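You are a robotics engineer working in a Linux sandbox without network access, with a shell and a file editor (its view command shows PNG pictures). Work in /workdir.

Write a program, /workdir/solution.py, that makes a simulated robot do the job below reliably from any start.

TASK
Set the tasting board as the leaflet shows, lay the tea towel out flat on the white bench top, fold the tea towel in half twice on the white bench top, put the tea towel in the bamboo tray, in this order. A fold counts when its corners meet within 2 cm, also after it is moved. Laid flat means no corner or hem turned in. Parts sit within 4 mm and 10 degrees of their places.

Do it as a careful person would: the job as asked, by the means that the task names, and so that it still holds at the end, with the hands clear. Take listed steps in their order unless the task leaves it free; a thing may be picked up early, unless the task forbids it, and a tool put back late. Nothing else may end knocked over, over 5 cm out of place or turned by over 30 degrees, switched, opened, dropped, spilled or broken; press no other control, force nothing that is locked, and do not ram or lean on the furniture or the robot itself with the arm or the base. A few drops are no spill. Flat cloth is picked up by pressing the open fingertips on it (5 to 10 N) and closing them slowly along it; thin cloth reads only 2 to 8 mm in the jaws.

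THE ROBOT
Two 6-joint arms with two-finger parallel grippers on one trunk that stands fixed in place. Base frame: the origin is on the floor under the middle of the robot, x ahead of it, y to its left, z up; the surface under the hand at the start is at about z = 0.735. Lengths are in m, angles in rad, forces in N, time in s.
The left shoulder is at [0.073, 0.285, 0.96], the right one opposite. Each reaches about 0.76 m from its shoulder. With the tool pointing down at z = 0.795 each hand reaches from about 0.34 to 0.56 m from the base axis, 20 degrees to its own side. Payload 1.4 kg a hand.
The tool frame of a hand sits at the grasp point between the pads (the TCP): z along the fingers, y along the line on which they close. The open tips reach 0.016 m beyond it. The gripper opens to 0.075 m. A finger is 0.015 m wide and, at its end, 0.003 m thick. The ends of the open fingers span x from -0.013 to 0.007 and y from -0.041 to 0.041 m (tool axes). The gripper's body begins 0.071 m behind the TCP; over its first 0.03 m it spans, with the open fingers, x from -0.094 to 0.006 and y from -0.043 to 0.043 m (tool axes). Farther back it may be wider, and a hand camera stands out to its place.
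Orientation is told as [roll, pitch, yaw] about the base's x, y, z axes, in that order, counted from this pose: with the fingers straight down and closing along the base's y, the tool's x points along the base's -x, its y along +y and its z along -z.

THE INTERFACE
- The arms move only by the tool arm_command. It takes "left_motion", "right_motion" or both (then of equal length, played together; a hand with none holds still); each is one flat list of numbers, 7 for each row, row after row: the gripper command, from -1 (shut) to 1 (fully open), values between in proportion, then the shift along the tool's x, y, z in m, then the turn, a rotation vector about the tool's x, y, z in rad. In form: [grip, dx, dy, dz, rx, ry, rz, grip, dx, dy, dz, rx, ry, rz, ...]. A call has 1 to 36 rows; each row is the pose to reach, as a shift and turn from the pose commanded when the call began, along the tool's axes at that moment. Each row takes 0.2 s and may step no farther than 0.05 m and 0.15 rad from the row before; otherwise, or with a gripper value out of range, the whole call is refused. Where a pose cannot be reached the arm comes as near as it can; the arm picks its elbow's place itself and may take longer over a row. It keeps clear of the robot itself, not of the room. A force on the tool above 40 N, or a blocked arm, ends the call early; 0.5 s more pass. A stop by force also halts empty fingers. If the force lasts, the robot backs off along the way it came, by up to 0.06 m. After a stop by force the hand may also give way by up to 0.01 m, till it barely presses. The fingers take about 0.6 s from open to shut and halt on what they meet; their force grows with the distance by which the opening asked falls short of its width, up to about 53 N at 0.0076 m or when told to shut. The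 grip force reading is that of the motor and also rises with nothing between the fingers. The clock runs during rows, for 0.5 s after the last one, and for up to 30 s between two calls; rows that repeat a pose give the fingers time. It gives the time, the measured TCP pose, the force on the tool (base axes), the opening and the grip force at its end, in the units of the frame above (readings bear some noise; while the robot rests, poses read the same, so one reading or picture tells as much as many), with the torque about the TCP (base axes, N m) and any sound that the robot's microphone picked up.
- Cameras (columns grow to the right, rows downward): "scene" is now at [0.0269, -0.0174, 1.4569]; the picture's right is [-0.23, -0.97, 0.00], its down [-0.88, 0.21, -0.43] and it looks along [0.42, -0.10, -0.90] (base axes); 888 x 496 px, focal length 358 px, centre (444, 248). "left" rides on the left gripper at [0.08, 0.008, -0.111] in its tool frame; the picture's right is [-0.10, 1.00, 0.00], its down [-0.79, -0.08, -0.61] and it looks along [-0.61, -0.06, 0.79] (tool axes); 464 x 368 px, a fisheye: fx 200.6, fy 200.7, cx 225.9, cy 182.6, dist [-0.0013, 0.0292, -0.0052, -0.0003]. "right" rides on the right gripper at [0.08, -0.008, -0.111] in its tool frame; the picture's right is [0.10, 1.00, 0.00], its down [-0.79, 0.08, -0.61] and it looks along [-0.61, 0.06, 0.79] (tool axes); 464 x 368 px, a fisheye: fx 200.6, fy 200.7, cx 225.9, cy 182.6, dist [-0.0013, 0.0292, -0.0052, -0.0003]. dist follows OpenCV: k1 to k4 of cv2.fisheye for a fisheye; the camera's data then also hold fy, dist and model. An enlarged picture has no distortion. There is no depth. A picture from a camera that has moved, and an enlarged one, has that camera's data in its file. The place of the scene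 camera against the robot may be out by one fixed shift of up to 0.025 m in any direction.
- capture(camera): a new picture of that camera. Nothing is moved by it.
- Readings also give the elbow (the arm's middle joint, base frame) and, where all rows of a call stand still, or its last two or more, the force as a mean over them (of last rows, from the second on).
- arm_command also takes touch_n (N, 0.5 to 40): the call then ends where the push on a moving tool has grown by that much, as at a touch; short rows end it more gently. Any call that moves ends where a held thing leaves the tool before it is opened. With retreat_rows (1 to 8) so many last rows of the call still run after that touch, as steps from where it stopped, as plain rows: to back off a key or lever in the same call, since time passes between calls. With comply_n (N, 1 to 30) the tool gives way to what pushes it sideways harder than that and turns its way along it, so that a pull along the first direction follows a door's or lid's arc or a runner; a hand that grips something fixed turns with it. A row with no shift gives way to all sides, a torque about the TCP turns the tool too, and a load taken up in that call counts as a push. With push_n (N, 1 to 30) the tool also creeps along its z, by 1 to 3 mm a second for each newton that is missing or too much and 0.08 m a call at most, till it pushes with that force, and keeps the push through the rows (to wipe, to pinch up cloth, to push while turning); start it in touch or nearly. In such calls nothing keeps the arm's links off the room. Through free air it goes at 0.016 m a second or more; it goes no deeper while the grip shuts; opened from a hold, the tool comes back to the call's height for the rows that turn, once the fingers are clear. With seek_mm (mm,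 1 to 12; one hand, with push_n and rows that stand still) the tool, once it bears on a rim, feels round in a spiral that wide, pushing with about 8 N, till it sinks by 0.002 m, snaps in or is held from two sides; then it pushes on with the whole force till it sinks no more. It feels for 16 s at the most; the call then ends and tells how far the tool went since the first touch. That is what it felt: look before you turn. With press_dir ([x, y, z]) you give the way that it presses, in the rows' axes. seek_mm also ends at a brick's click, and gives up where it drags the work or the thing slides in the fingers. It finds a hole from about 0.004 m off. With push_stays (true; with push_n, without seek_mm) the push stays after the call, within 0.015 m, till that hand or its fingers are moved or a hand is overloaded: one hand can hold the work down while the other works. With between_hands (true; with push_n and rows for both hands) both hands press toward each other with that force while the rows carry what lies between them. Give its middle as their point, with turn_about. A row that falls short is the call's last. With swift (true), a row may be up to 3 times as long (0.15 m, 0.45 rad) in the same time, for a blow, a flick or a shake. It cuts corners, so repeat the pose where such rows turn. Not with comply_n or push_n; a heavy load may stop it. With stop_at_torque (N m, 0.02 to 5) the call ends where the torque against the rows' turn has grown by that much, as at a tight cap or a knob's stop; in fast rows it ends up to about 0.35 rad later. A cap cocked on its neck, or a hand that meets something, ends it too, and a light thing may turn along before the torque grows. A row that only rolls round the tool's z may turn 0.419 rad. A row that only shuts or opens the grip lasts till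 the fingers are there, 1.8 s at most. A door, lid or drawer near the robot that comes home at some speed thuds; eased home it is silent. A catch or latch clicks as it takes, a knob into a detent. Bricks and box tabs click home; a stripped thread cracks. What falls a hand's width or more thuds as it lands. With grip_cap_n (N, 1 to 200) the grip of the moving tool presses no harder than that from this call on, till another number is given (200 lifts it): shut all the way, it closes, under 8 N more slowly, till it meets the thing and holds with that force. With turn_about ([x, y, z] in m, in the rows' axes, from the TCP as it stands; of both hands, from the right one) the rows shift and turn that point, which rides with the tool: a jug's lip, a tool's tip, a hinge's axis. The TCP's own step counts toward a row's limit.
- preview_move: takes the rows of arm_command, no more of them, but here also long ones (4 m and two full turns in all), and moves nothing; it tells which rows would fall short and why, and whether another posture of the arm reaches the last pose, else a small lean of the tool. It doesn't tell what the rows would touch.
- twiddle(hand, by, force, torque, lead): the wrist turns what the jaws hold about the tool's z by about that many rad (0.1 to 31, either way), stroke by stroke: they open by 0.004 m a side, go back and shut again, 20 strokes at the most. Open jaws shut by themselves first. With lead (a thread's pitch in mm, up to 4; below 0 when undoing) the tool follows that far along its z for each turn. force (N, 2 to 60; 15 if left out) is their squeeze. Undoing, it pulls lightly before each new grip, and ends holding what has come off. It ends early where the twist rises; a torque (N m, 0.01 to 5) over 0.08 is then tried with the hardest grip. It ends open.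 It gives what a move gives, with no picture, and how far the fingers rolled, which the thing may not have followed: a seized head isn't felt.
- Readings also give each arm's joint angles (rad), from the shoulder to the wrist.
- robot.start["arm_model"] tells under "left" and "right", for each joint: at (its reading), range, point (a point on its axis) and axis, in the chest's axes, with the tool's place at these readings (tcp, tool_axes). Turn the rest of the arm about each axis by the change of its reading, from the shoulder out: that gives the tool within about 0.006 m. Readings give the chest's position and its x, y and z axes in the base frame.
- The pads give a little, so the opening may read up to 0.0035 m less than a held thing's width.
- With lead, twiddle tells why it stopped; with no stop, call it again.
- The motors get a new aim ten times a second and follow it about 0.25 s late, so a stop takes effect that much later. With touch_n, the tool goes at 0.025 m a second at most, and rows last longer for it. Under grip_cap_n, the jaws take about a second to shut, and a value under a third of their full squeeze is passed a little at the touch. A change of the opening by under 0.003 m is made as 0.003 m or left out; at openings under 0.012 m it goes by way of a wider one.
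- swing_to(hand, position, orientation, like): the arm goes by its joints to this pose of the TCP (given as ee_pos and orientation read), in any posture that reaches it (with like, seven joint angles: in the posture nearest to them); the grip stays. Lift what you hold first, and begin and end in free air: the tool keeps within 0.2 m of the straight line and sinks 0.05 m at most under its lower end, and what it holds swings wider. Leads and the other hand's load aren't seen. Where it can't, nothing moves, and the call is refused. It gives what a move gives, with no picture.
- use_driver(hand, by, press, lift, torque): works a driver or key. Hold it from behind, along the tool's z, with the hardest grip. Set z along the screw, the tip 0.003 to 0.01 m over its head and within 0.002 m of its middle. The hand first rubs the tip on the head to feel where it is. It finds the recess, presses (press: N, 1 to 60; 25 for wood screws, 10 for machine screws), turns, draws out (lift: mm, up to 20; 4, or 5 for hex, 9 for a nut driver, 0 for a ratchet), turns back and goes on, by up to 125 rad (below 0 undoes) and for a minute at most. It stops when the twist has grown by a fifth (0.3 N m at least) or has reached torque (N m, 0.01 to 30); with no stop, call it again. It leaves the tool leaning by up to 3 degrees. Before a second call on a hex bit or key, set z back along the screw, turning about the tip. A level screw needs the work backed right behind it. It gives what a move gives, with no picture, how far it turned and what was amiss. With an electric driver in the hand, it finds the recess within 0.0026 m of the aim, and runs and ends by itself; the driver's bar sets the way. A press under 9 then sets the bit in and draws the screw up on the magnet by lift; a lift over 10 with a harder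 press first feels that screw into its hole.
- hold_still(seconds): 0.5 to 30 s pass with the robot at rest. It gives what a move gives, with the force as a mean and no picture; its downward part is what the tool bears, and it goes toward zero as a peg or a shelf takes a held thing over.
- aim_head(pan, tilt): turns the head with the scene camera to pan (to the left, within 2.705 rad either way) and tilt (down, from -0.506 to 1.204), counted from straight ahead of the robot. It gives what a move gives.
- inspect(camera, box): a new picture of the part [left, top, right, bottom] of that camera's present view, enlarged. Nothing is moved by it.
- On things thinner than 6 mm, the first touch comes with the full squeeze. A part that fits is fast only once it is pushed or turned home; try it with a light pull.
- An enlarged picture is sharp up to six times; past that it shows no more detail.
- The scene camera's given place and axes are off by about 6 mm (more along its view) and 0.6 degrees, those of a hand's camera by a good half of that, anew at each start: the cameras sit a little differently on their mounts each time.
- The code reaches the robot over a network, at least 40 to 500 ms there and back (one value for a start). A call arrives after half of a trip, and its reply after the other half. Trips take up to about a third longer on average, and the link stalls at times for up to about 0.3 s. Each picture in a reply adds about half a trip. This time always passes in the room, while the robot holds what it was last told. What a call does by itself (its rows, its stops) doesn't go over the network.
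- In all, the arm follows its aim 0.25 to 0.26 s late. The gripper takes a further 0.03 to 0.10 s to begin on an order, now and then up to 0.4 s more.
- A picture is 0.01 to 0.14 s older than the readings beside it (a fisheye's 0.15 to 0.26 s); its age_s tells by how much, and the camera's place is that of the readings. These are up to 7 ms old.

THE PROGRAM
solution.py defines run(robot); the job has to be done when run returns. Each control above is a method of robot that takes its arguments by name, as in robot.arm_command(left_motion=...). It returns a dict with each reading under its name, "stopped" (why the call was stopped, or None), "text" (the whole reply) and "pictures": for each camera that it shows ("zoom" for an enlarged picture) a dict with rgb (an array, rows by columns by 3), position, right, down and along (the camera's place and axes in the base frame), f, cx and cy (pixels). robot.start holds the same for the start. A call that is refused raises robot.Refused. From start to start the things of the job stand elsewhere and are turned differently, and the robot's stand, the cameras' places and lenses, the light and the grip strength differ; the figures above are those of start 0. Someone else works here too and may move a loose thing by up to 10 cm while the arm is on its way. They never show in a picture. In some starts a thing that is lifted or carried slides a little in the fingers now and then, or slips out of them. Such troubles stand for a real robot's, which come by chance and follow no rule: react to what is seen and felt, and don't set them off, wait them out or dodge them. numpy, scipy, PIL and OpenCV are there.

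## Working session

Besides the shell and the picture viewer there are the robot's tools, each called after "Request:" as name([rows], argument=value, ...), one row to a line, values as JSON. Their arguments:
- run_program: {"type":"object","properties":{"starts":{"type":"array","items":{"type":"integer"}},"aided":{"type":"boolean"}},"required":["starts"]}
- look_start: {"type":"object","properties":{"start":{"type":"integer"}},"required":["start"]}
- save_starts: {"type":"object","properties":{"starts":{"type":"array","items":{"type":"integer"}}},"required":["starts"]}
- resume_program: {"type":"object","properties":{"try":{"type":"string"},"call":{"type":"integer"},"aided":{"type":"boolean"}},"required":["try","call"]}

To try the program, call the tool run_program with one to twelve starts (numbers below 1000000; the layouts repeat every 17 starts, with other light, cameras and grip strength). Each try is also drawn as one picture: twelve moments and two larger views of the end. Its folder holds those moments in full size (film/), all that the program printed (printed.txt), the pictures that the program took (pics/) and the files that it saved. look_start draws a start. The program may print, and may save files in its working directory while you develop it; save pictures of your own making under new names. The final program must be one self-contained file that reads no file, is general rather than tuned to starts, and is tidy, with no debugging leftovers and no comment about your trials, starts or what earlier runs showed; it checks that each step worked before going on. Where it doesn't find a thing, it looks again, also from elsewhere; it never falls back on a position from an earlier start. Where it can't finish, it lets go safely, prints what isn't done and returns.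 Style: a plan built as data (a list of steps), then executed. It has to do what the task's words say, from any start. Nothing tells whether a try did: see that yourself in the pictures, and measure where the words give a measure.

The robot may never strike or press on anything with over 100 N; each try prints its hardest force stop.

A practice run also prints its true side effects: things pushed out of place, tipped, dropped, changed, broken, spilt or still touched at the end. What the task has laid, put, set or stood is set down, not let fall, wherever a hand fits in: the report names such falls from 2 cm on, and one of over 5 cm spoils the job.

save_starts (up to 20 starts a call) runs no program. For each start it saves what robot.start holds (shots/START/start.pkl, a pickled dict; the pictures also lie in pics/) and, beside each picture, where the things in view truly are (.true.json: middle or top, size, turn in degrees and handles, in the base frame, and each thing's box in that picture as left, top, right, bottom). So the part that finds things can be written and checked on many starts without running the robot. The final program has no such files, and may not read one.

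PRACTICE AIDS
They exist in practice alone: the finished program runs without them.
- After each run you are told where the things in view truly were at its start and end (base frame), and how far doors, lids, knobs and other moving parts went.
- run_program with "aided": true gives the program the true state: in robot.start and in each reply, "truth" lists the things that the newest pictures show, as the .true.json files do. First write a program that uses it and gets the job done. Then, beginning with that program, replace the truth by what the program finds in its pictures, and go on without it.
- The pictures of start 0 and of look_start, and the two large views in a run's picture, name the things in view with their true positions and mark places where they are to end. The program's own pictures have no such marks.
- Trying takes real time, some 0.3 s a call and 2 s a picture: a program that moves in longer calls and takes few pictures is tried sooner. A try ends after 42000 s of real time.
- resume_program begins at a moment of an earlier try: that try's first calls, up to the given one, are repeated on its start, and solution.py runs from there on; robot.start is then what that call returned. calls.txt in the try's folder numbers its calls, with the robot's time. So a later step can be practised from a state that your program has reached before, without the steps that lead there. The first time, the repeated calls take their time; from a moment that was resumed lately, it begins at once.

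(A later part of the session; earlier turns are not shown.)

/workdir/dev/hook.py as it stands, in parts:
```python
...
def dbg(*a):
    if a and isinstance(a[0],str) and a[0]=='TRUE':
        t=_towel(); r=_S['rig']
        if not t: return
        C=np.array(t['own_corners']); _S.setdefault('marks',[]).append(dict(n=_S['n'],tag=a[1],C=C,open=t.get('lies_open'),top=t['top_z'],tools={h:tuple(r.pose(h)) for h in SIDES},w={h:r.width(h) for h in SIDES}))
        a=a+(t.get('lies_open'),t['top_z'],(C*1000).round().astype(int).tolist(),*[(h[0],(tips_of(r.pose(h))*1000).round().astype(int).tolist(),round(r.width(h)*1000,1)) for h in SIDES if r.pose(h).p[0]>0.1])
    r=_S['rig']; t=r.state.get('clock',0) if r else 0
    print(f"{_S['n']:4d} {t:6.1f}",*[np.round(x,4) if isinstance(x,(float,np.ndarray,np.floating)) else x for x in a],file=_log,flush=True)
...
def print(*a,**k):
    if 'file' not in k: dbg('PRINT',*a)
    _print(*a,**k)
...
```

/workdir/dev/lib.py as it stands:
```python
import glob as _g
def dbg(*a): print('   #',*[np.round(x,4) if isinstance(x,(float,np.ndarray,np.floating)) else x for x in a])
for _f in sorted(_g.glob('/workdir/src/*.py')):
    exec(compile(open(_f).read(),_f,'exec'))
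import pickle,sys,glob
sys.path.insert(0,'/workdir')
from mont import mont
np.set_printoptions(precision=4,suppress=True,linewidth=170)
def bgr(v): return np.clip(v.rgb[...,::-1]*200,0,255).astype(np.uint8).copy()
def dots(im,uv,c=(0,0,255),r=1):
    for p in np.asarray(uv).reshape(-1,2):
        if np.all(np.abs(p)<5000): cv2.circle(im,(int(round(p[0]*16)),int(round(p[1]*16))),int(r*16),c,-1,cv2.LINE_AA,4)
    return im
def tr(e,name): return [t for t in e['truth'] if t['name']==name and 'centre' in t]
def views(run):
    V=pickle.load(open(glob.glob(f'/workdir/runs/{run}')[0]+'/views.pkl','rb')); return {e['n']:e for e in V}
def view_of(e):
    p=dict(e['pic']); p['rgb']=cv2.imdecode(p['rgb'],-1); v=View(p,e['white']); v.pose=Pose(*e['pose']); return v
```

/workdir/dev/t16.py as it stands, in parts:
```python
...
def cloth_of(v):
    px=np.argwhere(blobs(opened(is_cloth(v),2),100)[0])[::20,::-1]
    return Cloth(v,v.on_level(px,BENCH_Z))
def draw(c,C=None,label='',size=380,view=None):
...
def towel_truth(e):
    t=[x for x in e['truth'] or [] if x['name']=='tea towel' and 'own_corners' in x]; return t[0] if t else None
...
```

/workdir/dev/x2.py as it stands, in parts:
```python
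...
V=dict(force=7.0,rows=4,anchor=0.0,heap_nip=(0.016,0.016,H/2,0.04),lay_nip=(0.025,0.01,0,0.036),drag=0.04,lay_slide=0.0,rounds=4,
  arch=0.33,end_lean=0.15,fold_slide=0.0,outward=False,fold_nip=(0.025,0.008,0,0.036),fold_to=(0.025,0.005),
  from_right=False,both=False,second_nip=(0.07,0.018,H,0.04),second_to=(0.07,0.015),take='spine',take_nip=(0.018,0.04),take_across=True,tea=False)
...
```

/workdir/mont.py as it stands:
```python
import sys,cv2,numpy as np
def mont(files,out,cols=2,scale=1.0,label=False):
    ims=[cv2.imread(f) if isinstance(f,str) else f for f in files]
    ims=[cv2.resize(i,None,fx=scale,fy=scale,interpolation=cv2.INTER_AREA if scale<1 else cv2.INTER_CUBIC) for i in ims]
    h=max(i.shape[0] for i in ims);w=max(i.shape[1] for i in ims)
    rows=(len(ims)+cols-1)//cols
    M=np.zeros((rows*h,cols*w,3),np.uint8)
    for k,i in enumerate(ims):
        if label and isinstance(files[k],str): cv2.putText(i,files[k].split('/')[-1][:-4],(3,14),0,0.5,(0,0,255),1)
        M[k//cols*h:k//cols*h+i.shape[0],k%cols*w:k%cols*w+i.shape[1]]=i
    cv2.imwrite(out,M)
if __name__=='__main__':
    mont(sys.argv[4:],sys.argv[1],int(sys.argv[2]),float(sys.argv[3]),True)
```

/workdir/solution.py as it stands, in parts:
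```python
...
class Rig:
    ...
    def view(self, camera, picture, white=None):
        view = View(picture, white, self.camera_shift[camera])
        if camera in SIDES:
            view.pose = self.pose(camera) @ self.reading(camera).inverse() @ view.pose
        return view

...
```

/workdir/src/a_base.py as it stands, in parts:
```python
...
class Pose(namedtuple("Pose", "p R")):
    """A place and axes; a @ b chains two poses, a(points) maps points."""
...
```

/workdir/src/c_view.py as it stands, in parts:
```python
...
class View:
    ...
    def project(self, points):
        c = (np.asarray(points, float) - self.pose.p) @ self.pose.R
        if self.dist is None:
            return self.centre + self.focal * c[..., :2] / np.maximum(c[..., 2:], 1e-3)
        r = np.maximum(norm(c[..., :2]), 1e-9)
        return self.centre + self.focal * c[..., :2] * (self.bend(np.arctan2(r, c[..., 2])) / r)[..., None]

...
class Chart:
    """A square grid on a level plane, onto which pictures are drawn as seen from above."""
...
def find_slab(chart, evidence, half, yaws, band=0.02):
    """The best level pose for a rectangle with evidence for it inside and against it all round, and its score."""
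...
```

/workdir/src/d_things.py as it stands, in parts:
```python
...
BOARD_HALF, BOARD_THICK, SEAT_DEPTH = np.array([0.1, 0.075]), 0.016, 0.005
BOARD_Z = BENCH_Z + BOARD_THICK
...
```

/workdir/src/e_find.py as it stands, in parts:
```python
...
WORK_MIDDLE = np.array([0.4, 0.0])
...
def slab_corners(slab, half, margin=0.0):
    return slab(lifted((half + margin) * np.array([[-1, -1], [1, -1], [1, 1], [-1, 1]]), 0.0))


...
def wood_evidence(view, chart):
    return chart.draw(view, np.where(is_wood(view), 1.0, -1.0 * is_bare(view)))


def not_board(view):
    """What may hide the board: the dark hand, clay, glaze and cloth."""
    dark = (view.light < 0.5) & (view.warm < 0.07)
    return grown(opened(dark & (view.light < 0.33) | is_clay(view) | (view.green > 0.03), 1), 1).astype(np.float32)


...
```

View /workdir/pics/a.png

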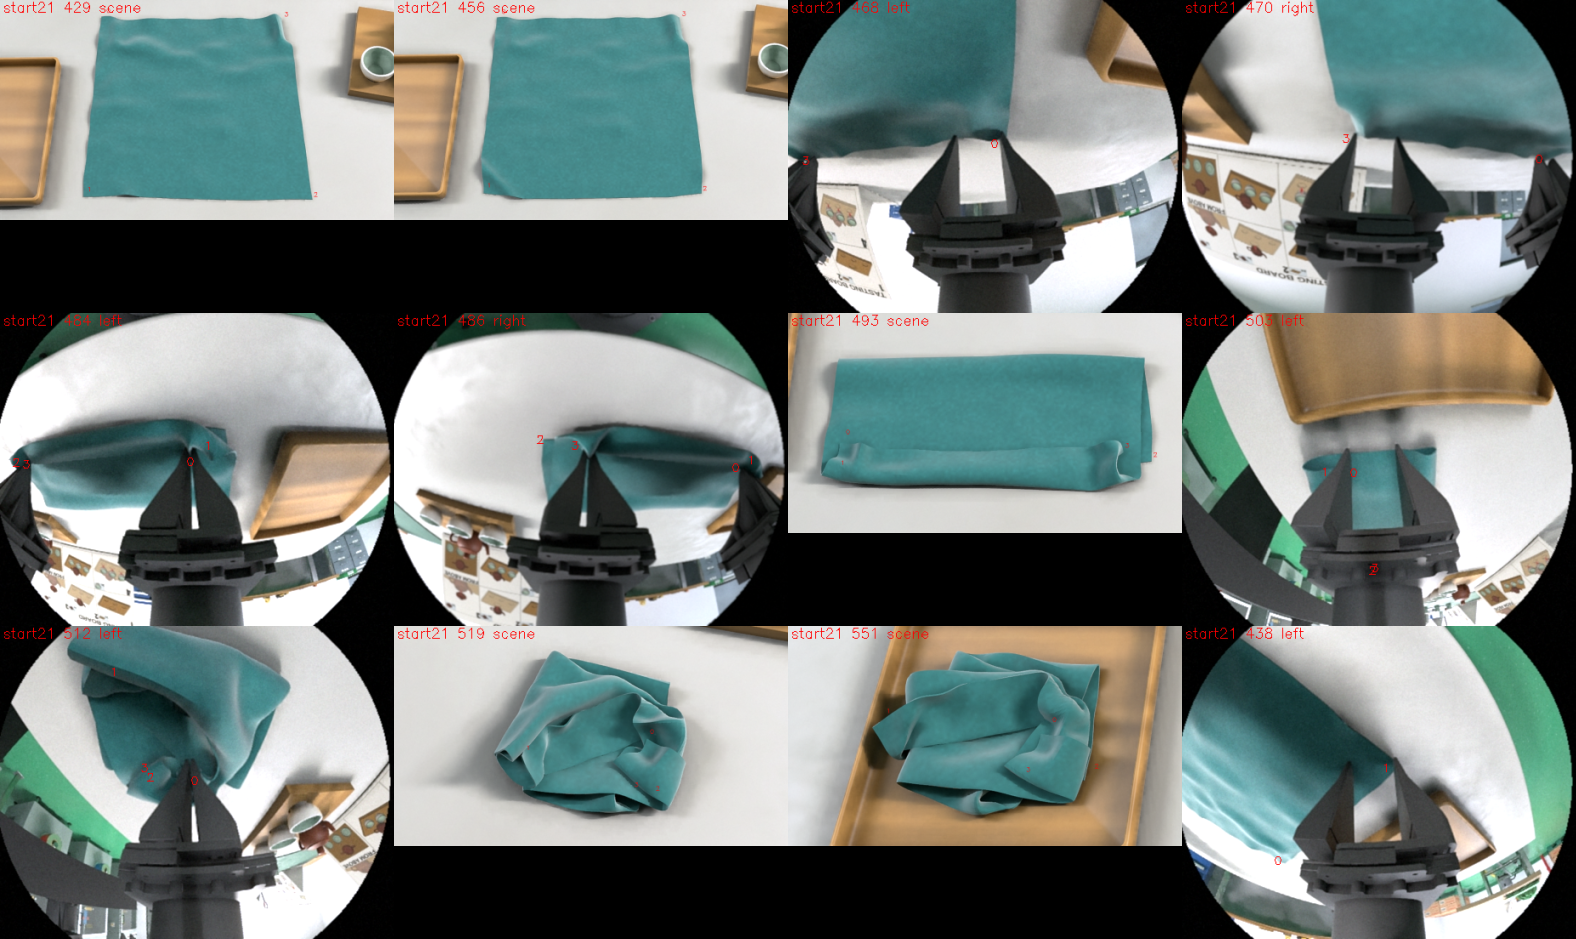

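```bash
cd /workdir/dev; cat > rounds.py <<'E'
import sys,re,glob
for run in sys.argv[1:]:
  for d in sorted(glob.glob(f'/workdir/runs/{run}')):
    print('==',d[-12:]); on=False; out=''
    for l in open(d+'/dbg.txt'):
        w=l.split(); 
        if 'STEP lay' in l: on=True
        if not on or len(w)<3: continue
        n=w[0]; k=w[2]; l=re.sub(r'np.float64|[\(\)\']','',l)
        if k=='TRUE' and w[3]=='look': out+=f'\n{n} open {w[4]}'
        elif k=='pair': out+=' pair '+' '.join(f'{float(x):.2f}' for x in w[4:6])+' '+w[6][0]
        elif k=='pressed': v=[float(x) for x in re.findall(r'-?[\d.]+(?:e-?\d+)?',l.split('pressed')[1])]; out+=f' {w[3][0]}{n}({v[0]:.0f};{v[1]:.0f},{v[2]:.0f})'
        elif k=='TRUE' and w[3] in('shut','lifted','hung'): out+=f' {w[3][0].upper()}'+'/'.join(re.findall(r'\], ([\d.]+)(?= |$)',l.strip())[-2:])
        elif k=='lay': out+=' lay'+('+' if float(re.findall(r'-?[\d.]+',l.split('lay')[1])[0])>0 else '-')
        elif k=='PRINT': out+=' !'+l.split(':',1)[-1].strip()[-60:]
    print(out.strip())
E
python3 rounds.py '011_start34' 011_start51 011_start68 011_start26 011_start43 011_start12 011_start29 011_start37
```

```text
== /011_start34
45 open 0.32 pair 0.26 0.77 F r54(-3;8,-4) l56(-3;6,-4) r59(-0;8,-5) l61(-0;-2,3) r64(-0;10,-4) S2.0/2.4 L2.0/2.0 H2.0/2.0 lay+
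90 open 0.83 pair 0.85 0.51 F l100(3;-2,2) r102(1;-3,-2) S0.0/0.0 !the fingers dont hold the towel
135 open 0.83 pair 0.76 0.50 F !arm would meet the robots body; short by 0.021 m and 0.0 rad
165 open 0.83 pair 0.78 0.51 F !arm would meet the robots body; short by 0.022 m and 0.0 rad !172  272.2 PRINT spread False 0.83 [198 245 285 286 311 392]
== /011_start51
42 open 0.32 pair 0.21 0.81 F r51(-3;9,-4) l53(-2;3,-6) r56(0;6,1) l58(-0;-2,2) r61(-0;6,-2) S2.4/2.9 L2.4/2.9 H2.4/2.9 lay+
87 open 0.73 pair 0.85 0.61 T l97(3;1,3) r99(-1;-1,-2) S1.4/1.2 L1.4/1.2 H1.4/1.2 lay-
126 open 0.89 pair 0.64 0.34 F l135(1;-2,0) r137(0;-21,-0) r140(-0;-2,-2) S2.6/1.9 L2.6/1.9 H2.6/1.9 lay-
167 open 0.93 pair 0.26 0.20 F r176(3;-4,1) l178(6;-6,4) r181(0;-3,-0) l183(0;-0,1) S2.6/2.6 L2.6/2.6 H2.6/2.6 lay+
207 open 0.86 !the towel doesnt come out flat
228 open 0.86 pair 0.16 0.36 F l237(3;-4,0) r239(3;0,-9) !m after the stop; the commanded pose is now the measured one !arm would meet the other arm; short by 0.047 m and 0.017 rad !247  299.1 PRINT spread False 0.86 [235 236 250 267 335 362]
== /011_start68
42 open 0.32 pair 0.34 0.85 F r51(-4;7,-3) l53(-7;2,-2) r56(-0;7,-2) r59(-0;6,-3) S2.3/2.0 L2.3/2.0 H2.3/2.0 lay+
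85 open 0.94 pair 0.77 0.88 T !arm would meet the other arm; short by 0.015 m and 0.035 rad
108 open 0.94 pair 0.78 0.86 T !arm would meet the other arm; short by 0.019 m and 0.035 rad
131 open 0.94 pair 0.79 0.88 T !arm would meet the other arm; short by 0.022 m and 0.052 rad !132  131.5 PRINT spread False 0.94 [260 280 281 289 387 397]
== /011_start26
39 open 0.31 pair 0.38 0.36 F r48(-5;8,-6) l50(-10;0,-0) r53(-0;2,-3) S3.4/2.5 L3.4/2.1 H3.2/2.1 lay+
81 open 0.52 pair 0.24 0.84 F l90(1;1,2) r92(-2;0,2) S2.9/0.0 !the fingers dont hold the towel
122 open 0.53 pair 0.64 0.41 F r131(-3;3,-0) l133(13;-16,6) l136(-1;-0,3) S3.1/1.6 !the fingers dont hold the towel
166 open 0.53 pair 0.08 0.68 F l175(-8;1,-4) r177(-3;4,-0) l180(0;-1,0) r182(-0;-1,-1) S3.2/0.0 !the fingers dont hold the towel !192  230.3 PRINT spread False 0.54 [ 57 222 240 246 278 389]
== /011_start43
39 open 0.31 pair 0.25 0.38 F r48(-5;-0,1) l50(-10;-0,0) S2.7/1.8 L2.5/1.8 H2.5/1.8 lay+
79 open 0.59 pair 0.71 0.90 T l88(1;2,-3) r90(0;2,-1) S2.5/1.8 L2.5/1.8 H2.5/1.8 lay-
113 open 0.83 pair 0.36 0.68 F r122(-1;-1,4) l124(4;-3,3) l127(-0;1,2) S2.5/2.7 L2.5/2.7 H2.5/2.7 lay+
150 open 0.87 pair 0.25 0.62 F l159(-4;-0,1) r161(-0;3,-2) S2.2/3.0 L2.2/3.0 H2.2/3.0 lay-
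184 open 0.85 !the towel doesnt come out flat
203 open 0.85 pair 0.54 0.57 F !arm would meet the other arm; short by 0.006 m and 0.017 rad
224 open 0.85 pair 0.53 0.57 F !arm would meet the other arm; short by 0.008 m and 0.035 rad !225  269.6 PRINT spread False 0.85 [224 233 251 281 342 359]
== /011_start12
39 open 0.28 pair 0.36 0.54 F r48(-2;-1,-0) l50(-11;-2,-1) S2.4/4.2 !the fingers dont hold the towel
80 open 0.32 pair 0.22 0.76 F r89(-0;0,-2) l91(7;-7,1) l94(-0;-1,-2) S2.1/3.5 L2.1/3.5 H2.1/3.5 lay+
117 open 0.72 pair 0.77 0.53 F l126(1;-1,0) r128(-0;-1,-1) S0.0/3.2 !the fingers dont hold the towel
158 open 0.73 pair 0.83 0.41 F !arm would meet the other arm; short by 0.008 m and 0.035 rad !159  207.4 PRINT spread False 0.73 [192 204 269 287 339 343]
== /011_start29
39 open 0.28 pair 0.35 0.48 F r48(-2;-1,-1) l50(-7;-2,-7) l53(0;-2,0) S1.1/2.7 L0.8/2.7 H0.8/2.7 lay+
87 open 0.39 pair 0.51 0.70 F !arm would meet the other arm; short by 0.017 m and 0.035 rad
106 open 0.39 pair 0.52 0.71 F !arm would meet the other arm; short by 0.025 m and 0.052 rad
125 open 0.39 pair 0.51 0.69 F !arm would meet the other arm; short by 0.006 m and 0.017 rad !126  157.9 PRINT spread False 0.39 [ 72  93 132 153 219 275]
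== /011_start37
322 open 0.35 pair 0.21 0.53 F r331(-1;5,1) l333(-4;3,-6) r336(-0;2,4) l338(-1;1,1) r341(0;-2,3) S0.0/2.2 !the fingers dont hold the towel
357 open 0.39 pair 0.24 0.77 F r366(0;5,-3) l368(-0;-1,1) r371(0;-1,1) S2.0/2.4 L2.0/2.4 H2.0/2.8 lay+
389 open 0.75 pair 0.56 0.50 F r398(4;-4,1) l400(2;2,-7) r403(-0;-3,-1) l405(0;-1,-0) S2.8/0.0 !the fingers dont hold the towel
421 open 0.73 pair 0.38 0.33 F r430(1;2,0) l432(1;-1,4) l435(-0;0,-3) S2.6/1.8 L2.4/1.8 H2.4/1.8 lay+
452 open 0.71 pair 0.40 0.35 F r461(2;-2,5) l463(2;-2,0) r466(0;-2,1) S2.6/3.0 L2.4/2.8 H2.4/2.8 lay+
482 open 0.71 pair 0.50 0.30 F !e arm would meet the other arm; short by 0.004 m and 0.0 rad !491  591.8 PRINT spread False 0.71 [153 175 202 229 229 335]
```

```bash
cd /workdir/dev; cat > tops.py <<'E'
from t16 import *
# tops.py cols size run[:n,n] ...   top-down pictures of all looks
ims=[]
for a in sys.argv[3:]:
    run,*ns=a.split(':'); V=views(run); last=None
    L=[int(n) for n in ns[0].split(',')] if ns else [int(l.split()[0]) for l in open(glob.glob(f'/workdir/runs/{run}')[0]+'/dbg.txt') if 'TRUE look' in l][1:]
    for k in L:
        t=towel_truth(V[k]); C=np.array(t['own_corners']) if t else None
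        if t and last is not None and np.abs(C-last).max()<0.002: continue
        last=C; v=view_of(V[k]); ims.append(draw(cloth_of(v),C,f'{run[-7:]} {k} {t and t.get("lies_open")}',int(sys.argv[2]),v)[0])
mont(ims,'../pics/a.png',int(sys.argv[1]),1)
E
python3 tops.py 6 262 011_start34 011_start51 011_start68 011_start26 011_start43 011_start12 011_start29 011_start37
```

```text
(no output)
```

View /workdir/pics/a.png

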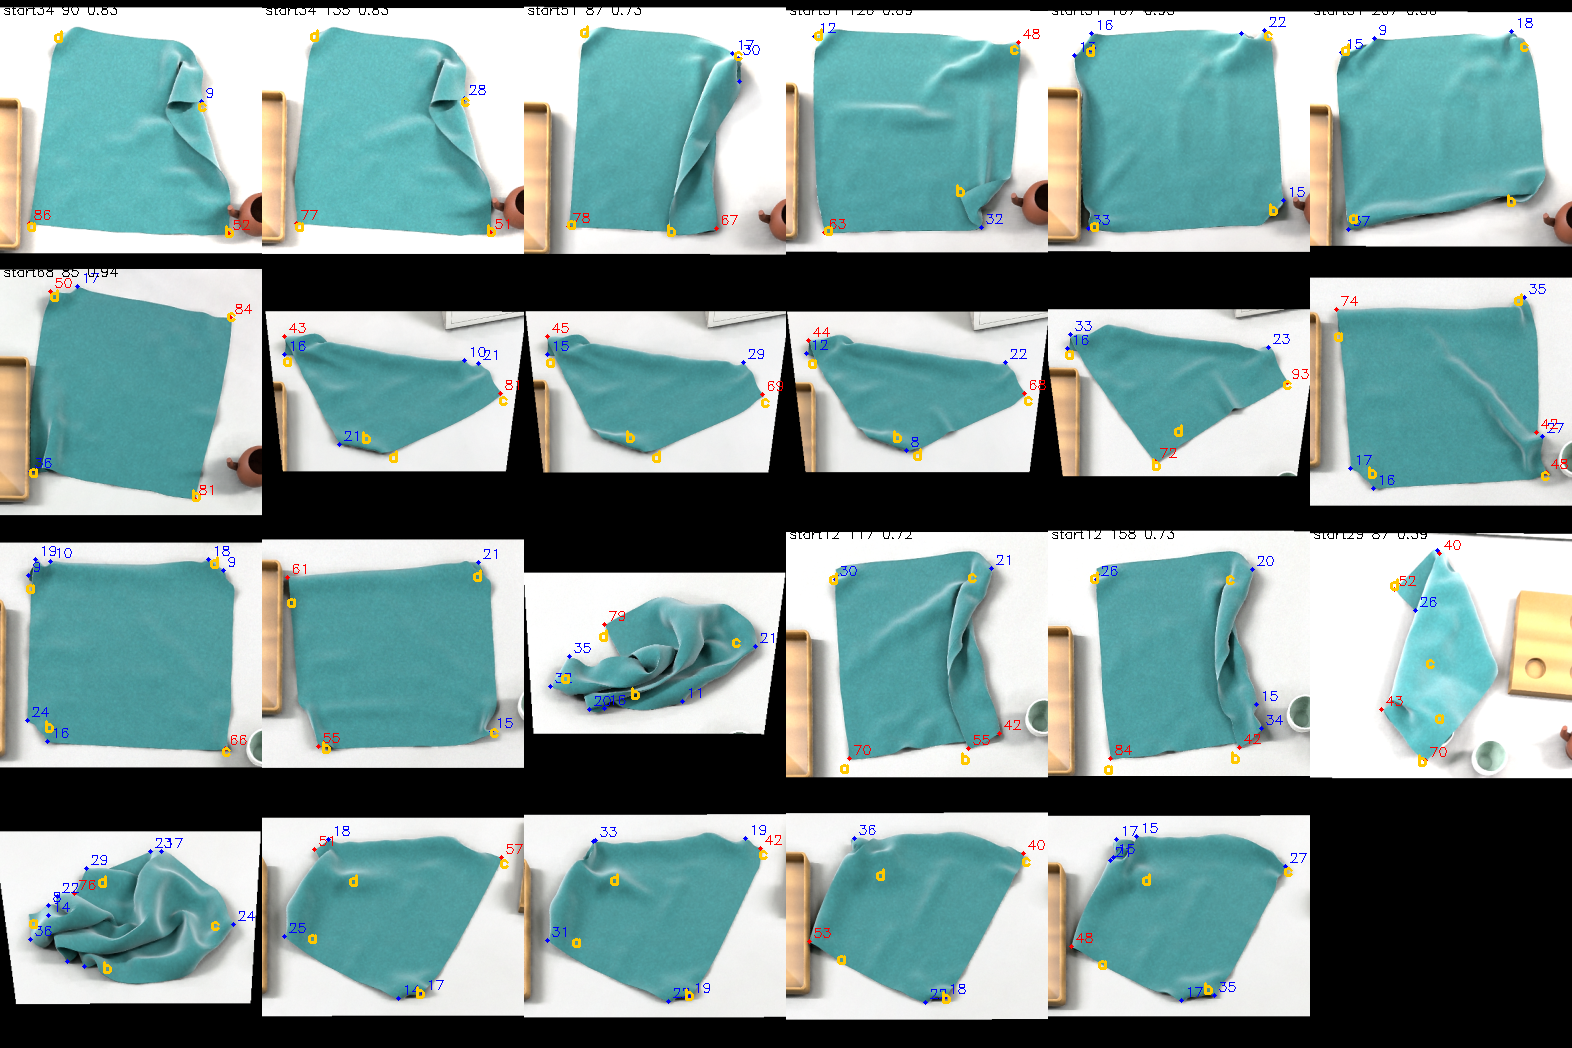

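```bash
cd /workdir/dev; cat > nips.py <<'E'
from lib import *
ims=[]
for a in sys.argv[2:]:
    run,ns=a.split(':'); V=views(run)
    for n in ns.split(','):
        k=min(V,key=lambda k:abs(k-int(n.rstrip('x')))); e=V[k]; v=view_of(e); im=np.clip((np.clip(v.rgb[...,::-1],0,9)**0.8)*230,0,255).astype(np.uint8)
        T=Pose(*e['tools'][e['cam']]); c=v.project(T([0,0,0.016])).astype(int)
        im=cv2.resize(im[max(c[1]-65,0):c[1]+35,c[0]-65:c[0]+65],None,fx=2,fy=2,interpolation=cv2.INTER_CUBIC)
        cv2.putText(im,f"{run[-2:]} {n} roll {np.degrees(T.R[2,1]):.1f}",(3,14),0,.5,(0,0,255),1); ims.append(im)
mont(ims,'../pics/a.png',int(sys.argv[1]),1)
E
python3 nips.py 6 011_start34:100x,102x 011_start26:92x,182x,136x 011_start12:126x 011_start37:341x,405x 011_start21:378x,438x,440x,473,470 011_start51:97,99 011_start43:88,90,122
```

```text
(no output)
```

View /workdir/pics/a.png

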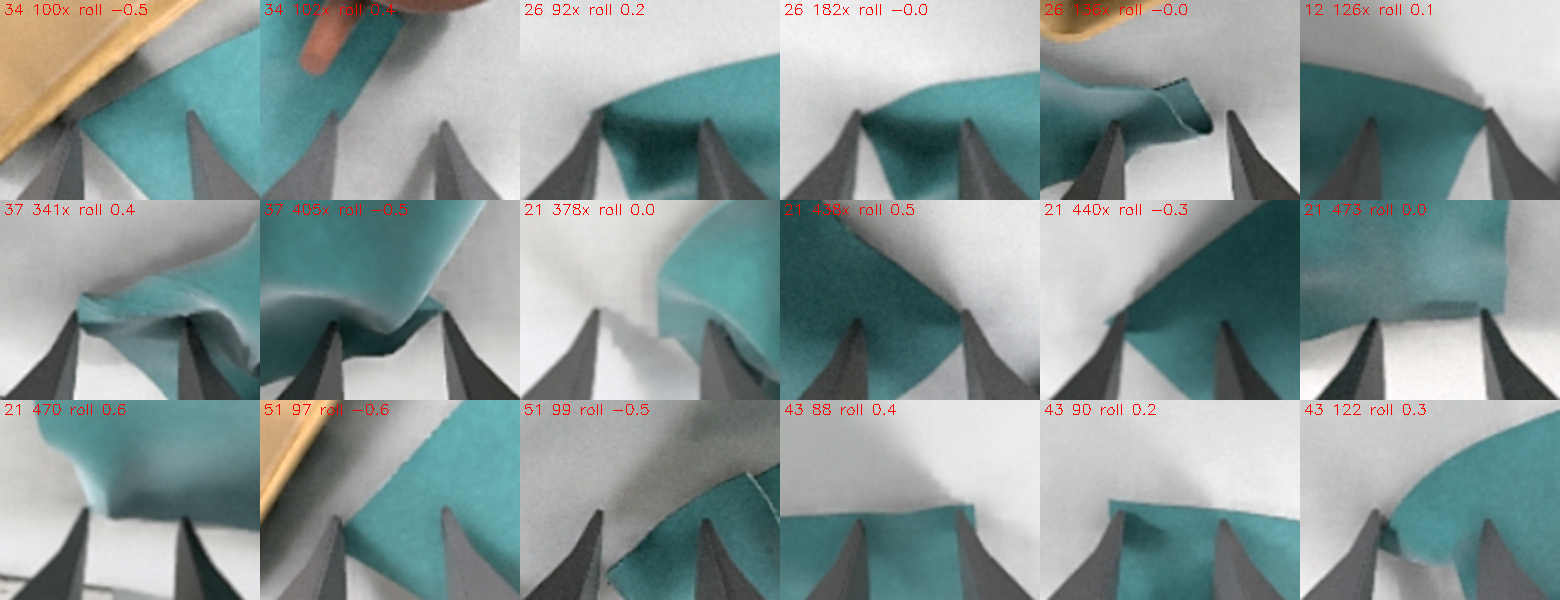

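```bash
cd /workdir/runs/011_start68; ls; sed -n 84,90p calls.txt | cut -c1-400; grep -n "pair" dbg.txt | cut -c1-200
```

```text
calls.txt
dbg.txt
film
film.png
marks.pkl
pics
printed.txt
solution.py
views.pkl
84 87.1 s inspect
85 87.2 s inspect
86 94.6 s arm_command
87 101.0 s arm_command
88 101.1 s capture
89 101.3 s inspect
90 101.7 s inspect
22:  42   28.2 pair 0.1238 0.3419 0.8539 False ('right', [0.494, -0.229], 0.07, np.float64(0.99)) ('left', [0.52, -0.067], -0.64, np.float64(0.82))
50:  85   85.1 pair 0.7291 0.7697 0.8803 True ('left', [0.269, -0.13], -0.95, np.float64(0.97)) ('right', [0.533, -0.185], 0.71, np.float64(0.94))
62: 108  101.0 pair 0.7274 0.7836 0.8613 True ('left', [0.269, -0.13], -0.95, np.float64(0.97)) ('right', [0.533, -0.185], 0.71, np.float64(0.94))
74: 131  119.5 pair 0.7474 0.7899 0.882 True ('left', [0.269, -0.13], -0.95, np.float64(0.97)) ('right', [0.533, -0.185], 0.71, np.float64(0.94))
```

```bash
cd /workdir; cat src/e_find.py; tail -5 runs/011_start60/dbg.txt | cut -c1-200
```

```text
# ---------------------------------------------------------------- finding the things

Part = namedtuple("Part", "kind pose")
Seat = namedtuple("Seat", "name kind place")  # place: in the board's axes
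SEATS = [Seat("teapot", POT, upright(at(POT_SEAT, -SEAT_DEPTH))),
         Seat("lid", LID, upright(at(POT_SEAT, -SEAT_DEPTH + 0.041))),
         *(Seat(f"cup {k + 1}", CUP, upright(at(seat, -SEAT_DEPTH))) for k, seat in enumerate(CUP_SEATS))]
WORK_MIDDLE = np.array([0.4, 0.0])


def is_wood(view):
    return (view.warm > 0.07) & (view.green < -0.02) & (view.red < 0.06)


def is_bare(view):
    return (np.abs(view.warm) < 0.04) & (np.abs(view.green) < 0.025) & (view.light > 0.5)


def is_clay(view):
    return view.red > 0.07


def is_glaze(view):
    return (view.green > 0.025) & (view.teal < 0.03)


def is_cloth(view):
    return view.teal > 0.05


def beyond_edge(slab, half, points):
    """How far points lie outside a rectangle, seen from above (below 0: inside)."""
    return (np.abs((np.asarray(points)[..., :2] - slab.p[:2]) @ slab.R[:2, :2]) - half).max(-1)


def slab_corners(slab, half, margin=0.0):
    return slab(lifted((half + margin) * np.array([[-1, -1], [1, -1], [1, 1], [-1, 1]]), 0.0))


def levelled(pose, z):
    return upright(at(pose.p, z), pose.yaw)


def find_bench(view, robot_mask):
    chart = Chart(WORK_MIDDLE, 1.1, 0.008)
    top = chart.draw(view, (is_bare(view) | is_cloth(view) | is_wood(view)) & ~robot_mask) > 0.5
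    green = chart.draw(view, (view.green > 0.03) & ~is_cloth(view) & ~robot_mask) > 0.5
    evidence = sum(blobs(opened(top, 2), 1)[:1]) - 3.0 * opened(green, 4)
    rough, score = find_slab(chart, evidence, BENCH_HALF, np.radians(np.arange(-90, 90, 3)), 0.0)
    if score < 0.2:
        raise Trouble("the white bench top isn't in view")
    bench = fit_pose([view], bench_edges, rough, [0.05, 0.05, 0, 0, 0, 0.15], [0.06, 0.04, 0.03, 0.02, 0.01],
                     [robot_mask.astype(np.float32)]).pose
    return upright(bench.p, bench.yaw + np.pi * (bench.R[:, 0] @ bench.p < 0))


def wood_evidence(view, chart):
    return chart.draw(view, np.where(is_wood(view), 1.0, -1.0 * is_bare(view)))


def not_board(view):
    """What may hide the board: the dark hand, clay, glaze and cloth."""
    dark = (view.light < 0.5) & (view.warm < 0.07)
    return grown(opened(dark & (view.light < 0.33) | is_clay(view) | (view.green > 0.03), 1), 1).astype(np.float32)


def board_in_scene(rig, view):
    """The board's pose by the scene camera, its real height as that camera sees it, and the enlarged picture."""
    chart = Chart(WORK_MIDDLE, 0.65, 0.005, BOARD_Z)
    rough, score = find_slab(chart, wood_evidence(view, chart), BOARD_HALF, np.radians(np.arange(0, 180, 6)))
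    if score < 0.45:
        raise Trouble("the tasting board isn't in view")
    corners = slab_corners(rough, BOARD_HALF, 0.02)
    close = rig.zoom("scene", view, np.concatenate([corners, corners + 0.06 * UP]))
    hidden, fits = [not_board(close)], []
    for yaw in (0, np.pi):
        guess = rough @ upright(np.zeros(3), yaw)
        fit = fit_pose([close], board_edges, guess, [0.02, 0.02, 0.02, 0.008, 0.008, 0.1],
                       [0.012, 0.006, 0.003, 0.0015, 0.001], hidden)
        fits.append((fit.share + clay_or_glaze(close, fit.pose), fit))
    fit = max(fits, key=lambda f: f[0])[1]
    if fit.share < 0.45:
        raise Trouble("the tasting board doesn't show clearly")
    return fit.pose, close


def clay_or_glaze(view, board):
    """How much of the pot and the cups shows where they would stand on a board in this pose."""
    tops = [(seat.kind, view.project((board @ seat.place)(UP * seat.kind.height))) for seat in SEATS]
    return sum(0.2 * float(sample(is_glaze(view) if kind is CUP else is_clay(view), uv)) for kind, uv in tops)


def find_leaflet(view, bench, board):
    """The block that the leaflet's stand takes up, from the brown pictures on it; None if it doesn't show."""
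    chart = Chart(board.p, 0.55, 0.004)
    prints = opened(ndimage.binary_fill_holes(chart.draw(view, view.warm > 0.05) > 0.5), 2)
    prints &= beyond_edge(board, BOARD_HALF, chart.points) > 0.03
    prints &= beyond_edge(bench, BENCH_HALF, chart.points) < 0.0
    back = bench.R[:, 0]
    patches = [chart.points[blob] for blob in blobs(prints, 0.0025 / chart.cell ** 2)]
    patches = [p for p in patches if (p.mean(0) - board.p) @ back > 0.08 and len(p) * chart.cell ** 2 < 0.035]
    if len(patches) < 2:
        return None
    points = np.concatenate(patches)
    facing = max((at(heading(bearing(back) + turn), 0) for turn in np.arange(-0.6, 0.6, 0.02)),
                 key=lambda d: (points @ d).min() - points.mean(0) @ d)
    front = (points @ facing).min()
    row = points[points @ facing < front + 0.1] @ np.cross(UP, facing)
    middle = (front + 0.085) * facing + (row.min() + row.max()) / 2 * np.cross(UP, facing)
    return Block(upright(at(middle, BENCH_Z), bearing(facing)), np.array([0.095, 0.22]), 0.0, BENCH_Z + 0.27)


def find_tray(view, middle, reach, others):
    """The tray's pose in a view, and how much of it showed; others: blocks that it can't be."""
    chart = Chart(middle, reach, 0.005, TRAY_RIM_Z - 0.005)
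    evidence = wood_evidence(view, chart)
    for block in others:
        evidence[beyond_edge(block.pose, block.half, chart.points) < 0.02] = -1
    rough, score = find_slab(chart, evidence, TRAY_HALF, np.radians(np.arange(-45, 45, 5)))
    fit = fit_pose([view], tray_edges, rough.at_height(TRAY_RIM_Z), [0.01, 0.01, 0.005, 0.01, 0.01, 0.1],
                   [0.012, 0.006, 0.003], [not_board(view)])
    return fit.pose, score if fit.share > 0.4 else 0.0


def spots_of(kind, view, middle, reach):
    """Where parts of a kind may stand, going by their colour and size."""
    if kind is CUP:
        chart = Chart(middle, reach, 0.002, BENCH_Z + CUP.height)
        return round_spots(chart, chart.draw(view, is_glaze(view)), 0.017, 0.027, 0.4)
    chart = Chart(middle, reach, 0.002, BENCH_Z + (0.03 if kind is POT else 0.01))
    clay = closed(chart.draw(view, is_clay(view)) > 0.5, 2)
    clay = ndimage.binary_fill_holes(clay)
    return round_spots(chart, clay, *((0.028, 0.038, 0.62) if kind is POT else (0.018, 0.027, 0.62)))


def fit_part(edges, view, guess, shift, tilt, hidden=None):
    reaches = [r for r in (0.012, 0.007, 0.004, 0.003) if r < 1.6 * np.max(shift)] + [0.002, 0.001, 0.0007]
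    return fit_pose([view], edges, guess, [*np.broadcast_to(shift, 3), tilt, tilt, 0.0], reaches, [hidden])


def spout_turn(view, pot, turns):
    """The pot's pose, turned about its axis so that its handle and spout lie on those in the picture."""
    clay = is_clay(view) | (view.light < 0.1) & (view.red > 0.05)
    centre = view.project(pot(UP * 0.025))
    scale = view.focal[0] / norm(pot.p - view.pose.p)
    rows, columns = np.indices(clay.shape)
    near = (np.hypot(columns - centre[0], rows - centre[1]) < 0.06 * scale) & ~view.covered([pot(POT_BODY)], 2)
    evidence = (np.where(clay, 1.0, -1.0 * (view.light > 0.33)) * near).astype(np.float32)

    def overlap(turn):
        mask = np.zeros(clay.shape, np.uint8)
        balls = (pot @ upright(np.zeros(3), turn))(POT_LIMBS[:, :3])
        radii = POT_LIMBS[:, 3] * view.focal[0] / ((balls - view.pose.p) @ view.pose.R[:, 2])
        for uv, radius in zip(np.round(view.project(balls) * 8).astype(int), radii):
            cv2.circle(mask, tuple(map(int, uv)), int(radius * 8), 1, -1, cv2.LINE_8, 3)
        return cv2.sumElems(cv2.bitwise_and(evidence, evidence, mask=mask))[0]

    best = max(turns, key=overlap)
    best = max(best + np.arange(-0.05, 0.051, 0.01), key=overlap)
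    return pot @ upright(np.zeros(3), best)


def seats_filled(view, board):
    """The seats in which the right part stands, going by an enlarged picture of the board."""
    filled = []
    for seat in SEATS:
        place = board @ seat.place
        if seat.kind is LID:
            mouth = sample(view.light, view.project(place(turned([(8, 10), (13, 10)])))).mean()
            belly = np.percentile(sample(view.light, view.project(place(turned([(24, 4)])))), 70)
            there = SEATS[0] in filled and mouth > 0.62 * belly
        else:
            fit = fit_part(seat.kind.seated_edges, view, place, [0.003, 0.003, 0.0005], 0.02)
            there = fit.share > 0.45 and norm(fit.pose.p - place.p) < 0.003
            if there and seat.kind is POT:
                there = abs(wrap(spout_turn(view, fit.pose, np.arange(-3.1, 3.2, 0.1)).yaw - place.yaw)) < 0.14
        if there:
            filled.append(seat)
    return filled
   0    0.0 V 60 {'force': 7.0, 'rows': 4, 'anchor': 0.0, 'heap_nip': (0.016, 0.016, 0.7853981633974483, 0.04), 'lay_nip': (0.018, 0.018, 0.7853981633974483, 0.036), 'drag': 0.04, 'lay_slide': 0.016, 
   0    0.0 STEP look the bench over
   3    5.0 PRINT look the bench over: the tasting board doesn't show clearly
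   5    5.0 PRINT look the bench over: the tasting board doesn't show clearly
   7    5.0 PRINT look the bench over: the tasting board doesn't show clearly
```

```bash
cd /workdir/dev; cat > t18.py <<'E'
from lib import *
ims=[]
for run in ['011_start60','011_start23']:
    V=views(run); ks=sorted(V); print(run,ks[-6:])
    k=ks[-1]; close=view_of(V[k]); view=view_of(V[ks[-2]])
    chart = Chart(WORK_MIDDLE, 0.65, 0.005, BOARD_Z)
    rough, score = find_slab(chart, wood_evidence(view, chart), BOARD_HALF, np.radians(np.arange(0, 180, 6))); print(rough.p,np.degrees(rough.yaw),score)
    im=bgr(view); dots(im,view.project(slab_corners(rough,BOARD_HALF)),r=3); ims.append(im)
    im=bgr(close); im[not_board(close)>0.5]=(255,0,255); ims.append(cv2.resize(im,None,fx=496/im.shape[0],fy=496/im.shape[0]))
mont(ims,'../pics/a.png',2,0.8)
E
python3 t18.py
```

```text
011_start60 [2, 3, 4, 5, 6, 7]
[ 0.49  -0.465  0.751] 0.0 0.4903396964073181
011_start23 [301, 302, 303, 304, 305, 306]
[0.5   0.27  0.751] 90.0 0.5435619354248047
```

View /workdir/pics/a.png

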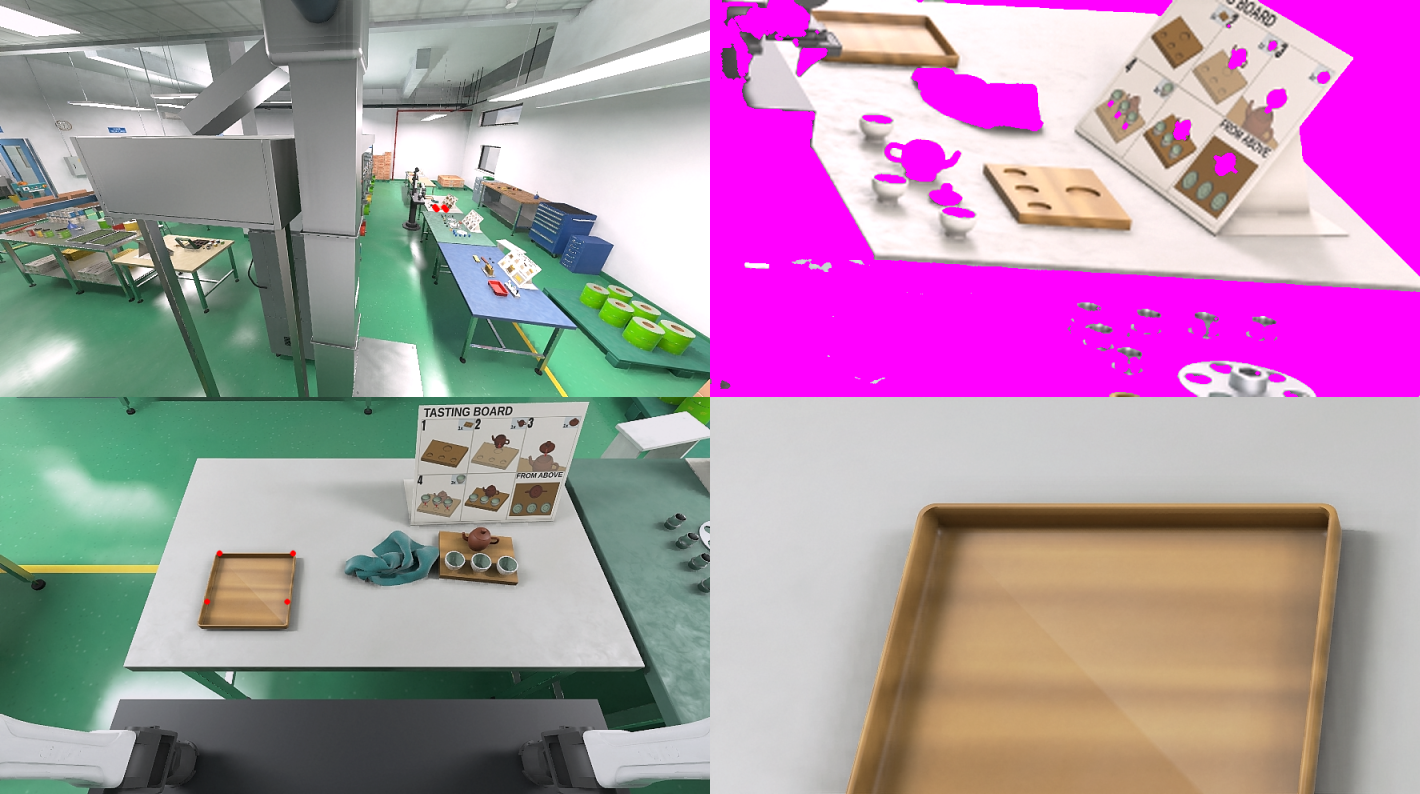

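Request:
save_starts(starts=[60,33,101,102,103,104,105,106,107,108,109,110,111,112,113,114,115,116,117,118])

```text
shots/60: start.pkl, pics/000_scene.true.json, pics/000_right.true.json, pics/000_left.true.json
shots/33: start.pkl, pics/000_scene.true.json, pics/000_right.true.json, pics/000_left.true.json
shots/101: start.pkl, pics/000_scene.true.json, pics/000_right.true.json, pics/000_left.true.json
shots/102: start.pkl, pics/000_scene.true.json, pics/000_right.true.json, pics/000_left.true.json
shots/103: start.pkl, pics/000_scene.true.json, pics/000_right.true.json, pics/000_left.true.json
shots/104: start.pkl, pics/000_scene.true.json, pics/000_right.true.json, pics/000_left.true.json
shots/105: start.pkl, pics/000_scene.true.json, pics/000_right.true.json, pics/000_left.true.json
shots/106: start.pkl, pics/000_scene.true.json, pics/000_right.true.json, pics/000_left.true.json
shots/107: start.pkl, pics/000_scene.true.json, pics/000_right.true.json, pics/000_left.true.json
shots/108: start.pkl, pics/000_scene.true.json, pics/000_right.true.json, pics/000_left.true.json
shots/109: start.pkl, pics/000_scene.true.json, pics/000_right.true.json, pics/000_left.true.json
shots/110: start.pkl, pics/000_scene.true.json, pics/000_right.true.json, pics/000_left.true.json
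shots/111: start.pkl, pics/000_scene.true.json, pics/000_right.true.json, pics/000_left.true.json
shots/112: start.pkl, pics/000_scene.true.json, pics/000_right.true.json, pics/000_left.true.json
shots/113: start.pkl, pics/000_scene.true.json, pics/000_right.true.json, pics/000_left.true.json
shots/114: start.pkl, pics/000_scene.true.json, pics/000_right.true.json, pics/000_left.true.json
shots/115: start.pkl, pics/000_scene.true.json, pics/000_right.true.json, pics/000_left.true.json
shots/116: start.pkl, pics/000_scene.true.json, pics/000_right.true.json, pics/000_left.true.json
shots/117: start.pkl, pics/000_scene.true.json, pics/000_right.true.json, pics/000_left.true.json
shots/118: start.pkl, pics/000_scene.true.json, pics/000_right.true.json, pics/000_left.true.json
```

```bash
cd /workdir/dev; cat > cams.py <<'E'
import pickle,glob,numpy as np,sys
for d in sorted(glob.glob('/workdir/shots/*'),key=lambda d:int(d.split('/')[-1])):
    s=int(d.split('/')[-1])
    if s<int(sys.argv[1]): continue
    st=pickle.load(open(d+'/start.pkl','rb')); p=st['pictures']['scene']
    print(s,s%17,np.round(p['position'],2),np.round(p['along'],2),p['rgb'].shape[:2],round(p['f']),'head' if any('head' in k for k in st) else '-',[k for k in st['pictures'] if k not in('scene','left','right')],st['pictures']['left']['rgb'].shape[:2],round(st['pictures']['left']['f']))
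E
python3 cams.py 0
```

```text
0 0 [ 0.03 -0.02  1.46] [ 0.42 -0.1  -0.9 ] (496, 888) 358 head [] (368, 464) 201
1 1 [ 0.04 -0.    1.46] [ 0.5  -0.03 -0.87] (496, 888) 362 head [] (368, 464) 201
2 2 [ 0.04 -0.    1.47] [ 0.58 -0.01 -0.82] (496, 888) 395 head [] (368, 464) 201
3 3 [0.05 0.01 1.47] [ 0.6   0.09 -0.79] (496, 888) 298 head [] (368, 464) 201
4 4 [ 0.02 -0.01  1.45] [ 0.39 -0.04 -0.92] (496, 888) 301 head [] (368, 464) 201
5 5 [ 0.03 -0.    1.46] [ 0.46 -0.01 -0.89] (496, 888) 346 head [] (368, 464) 201
6 6 [ 0.03 -0.01  1.46] [ 0.48 -0.08 -0.87] (496, 888) 308 head [] (368, 464) 201
7 7 [ 0.03 -0.01  1.46] [ 0.46 -0.04 -0.88] (496, 888) 359 head [] (368, 464) 201
8 8 [0.02 0.04 1.46] [ 0.38  0.23 -0.89] (496, 888) 366 head [] (368, 464) 201
9 9 [ 0.02 -0.01  1.45] [ 0.39 -0.08 -0.92] (496, 888) 331 head [] (368, 464) 201
10 10 [0.04 0.   1.47] [ 0.53  0.02 -0.85] (496, 888) 377 head [] (368, 464) 201
11 11 [ 0.04 -0.01  1.47] [ 0.55 -0.04 -0.84] (496, 888) 378 head [] (368, 464) 201
12 12 [ 0.03 -0.01  1.46] [ 0.47 -0.05 -0.88] (496, 888) 383 head [] (368, 464) 201
13 13 [0.04 0.02 1.47] [ 0.55  0.12 -0.82] (496, 888) 327 head [] (368, 464) 201
14 14 [ 0.04 -0.    1.47] [ 0.53 -0.   -0.85] (496, 888) 362 head [] (368, 464) 201
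15 15 [ 0.05 -0.01  1.48] [ 0.64 -0.05 -0.76] (496, 888) 307 head [] (368, 464) 201
16 16 [0.04 0.   1.47] [ 0.53  0.01 -0.85] (496, 888) 342 head [] (368, 464) 201
33 16 [-0.58  4.58  2.19] [-0.26 -0.93 -0.27] (496, 888) 258 - [] (368, 464) 201
60 9 [-0.85 -4.71  2.32] [-0.14  0.94 -0.32] (496, 888) 237 - [] (368, 464) 201
101 16 [0.04 0.   1.47] [ 0.53  0.01 -0.85] (496, 888) 358 head [] (368, 464) 201
102 0 [-0.76  4.57  2.32] [-0.25 -0.92 -0.29] (496, 888) 258 - [] (368, 464) 201
103 1 [ 0.03 -0.01  1.46] [ 0.44 -0.06 -0.89] (496, 888) 393 head [] (368, 464) 201
104 2 [ 0.05 -0.01  1.47] [ 0.59 -0.09 -0.8 ] (496, 888) 328 head [] (368, 464) 201
105 3 [0.04 0.01 1.47] [ 0.53  0.04 -0.85] (496, 888) 302 head [] (368, 464) 201
106 4 [0.05 0.01 1.48] [ 0.63  0.07 -0.78] (496, 888) 314 head [] (368, 464) 201
107 5 [0.04 0.01 1.47] [ 0.57  0.03 -0.82] (496, 888) 326 head [] (368, 464) 201
108 6 [0.04 0.   1.47] [ 0.55  0.02 -0.84] (496, 888) 376 head [] (368, 464) 201
109 7 [ 0.04 -0.01  1.46] [ 0.49 -0.03 -0.87] (496, 888) 368 head [] (368, 464) 201
110 8 [0.01 0.05 1.46] [ 0.35  0.27 -0.9 ] (496, 888) 399 head [] (368, 464) 201
111 9 [ 0.04 -0.01  1.46] [ 0.5  -0.05 -0.87] (496, 888) 360 head [] (368, 464) 201
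112 10 [0.04 0.01 1.47] [ 0.56  0.05 -0.83] (496, 888) 377 head [] (368, 464) 201
113 11 [0.05 0.   1.47] [ 0.61  0.02 -0.79] (496, 888) 348 head [] (368, 464) 201
114 12 [ 0.04 -0.02  1.47] [ 0.56 -0.11 -0.82] (496, 888) 333 head [] (368, 464) 201
115 13 [0.04 0.01 1.47] [ 0.53  0.09 -0.85] (496, 888) 315 head [] (368, 464) 201
116 14 [0.04 0.   1.47] [ 0.53  0.02 -0.85] (496, 888) 349 head [] (368, 464) 201
117 15 [ 0.03 -0.01  1.46] [ 0.48 -0.05 -0.87] (496, 888) 329 head [] (368, 464) 201
118 16 [0.04 0.   1.46] [ 0.51  0.02 -0.86] (496, 888) 340 head [] (368, 464) 201
```

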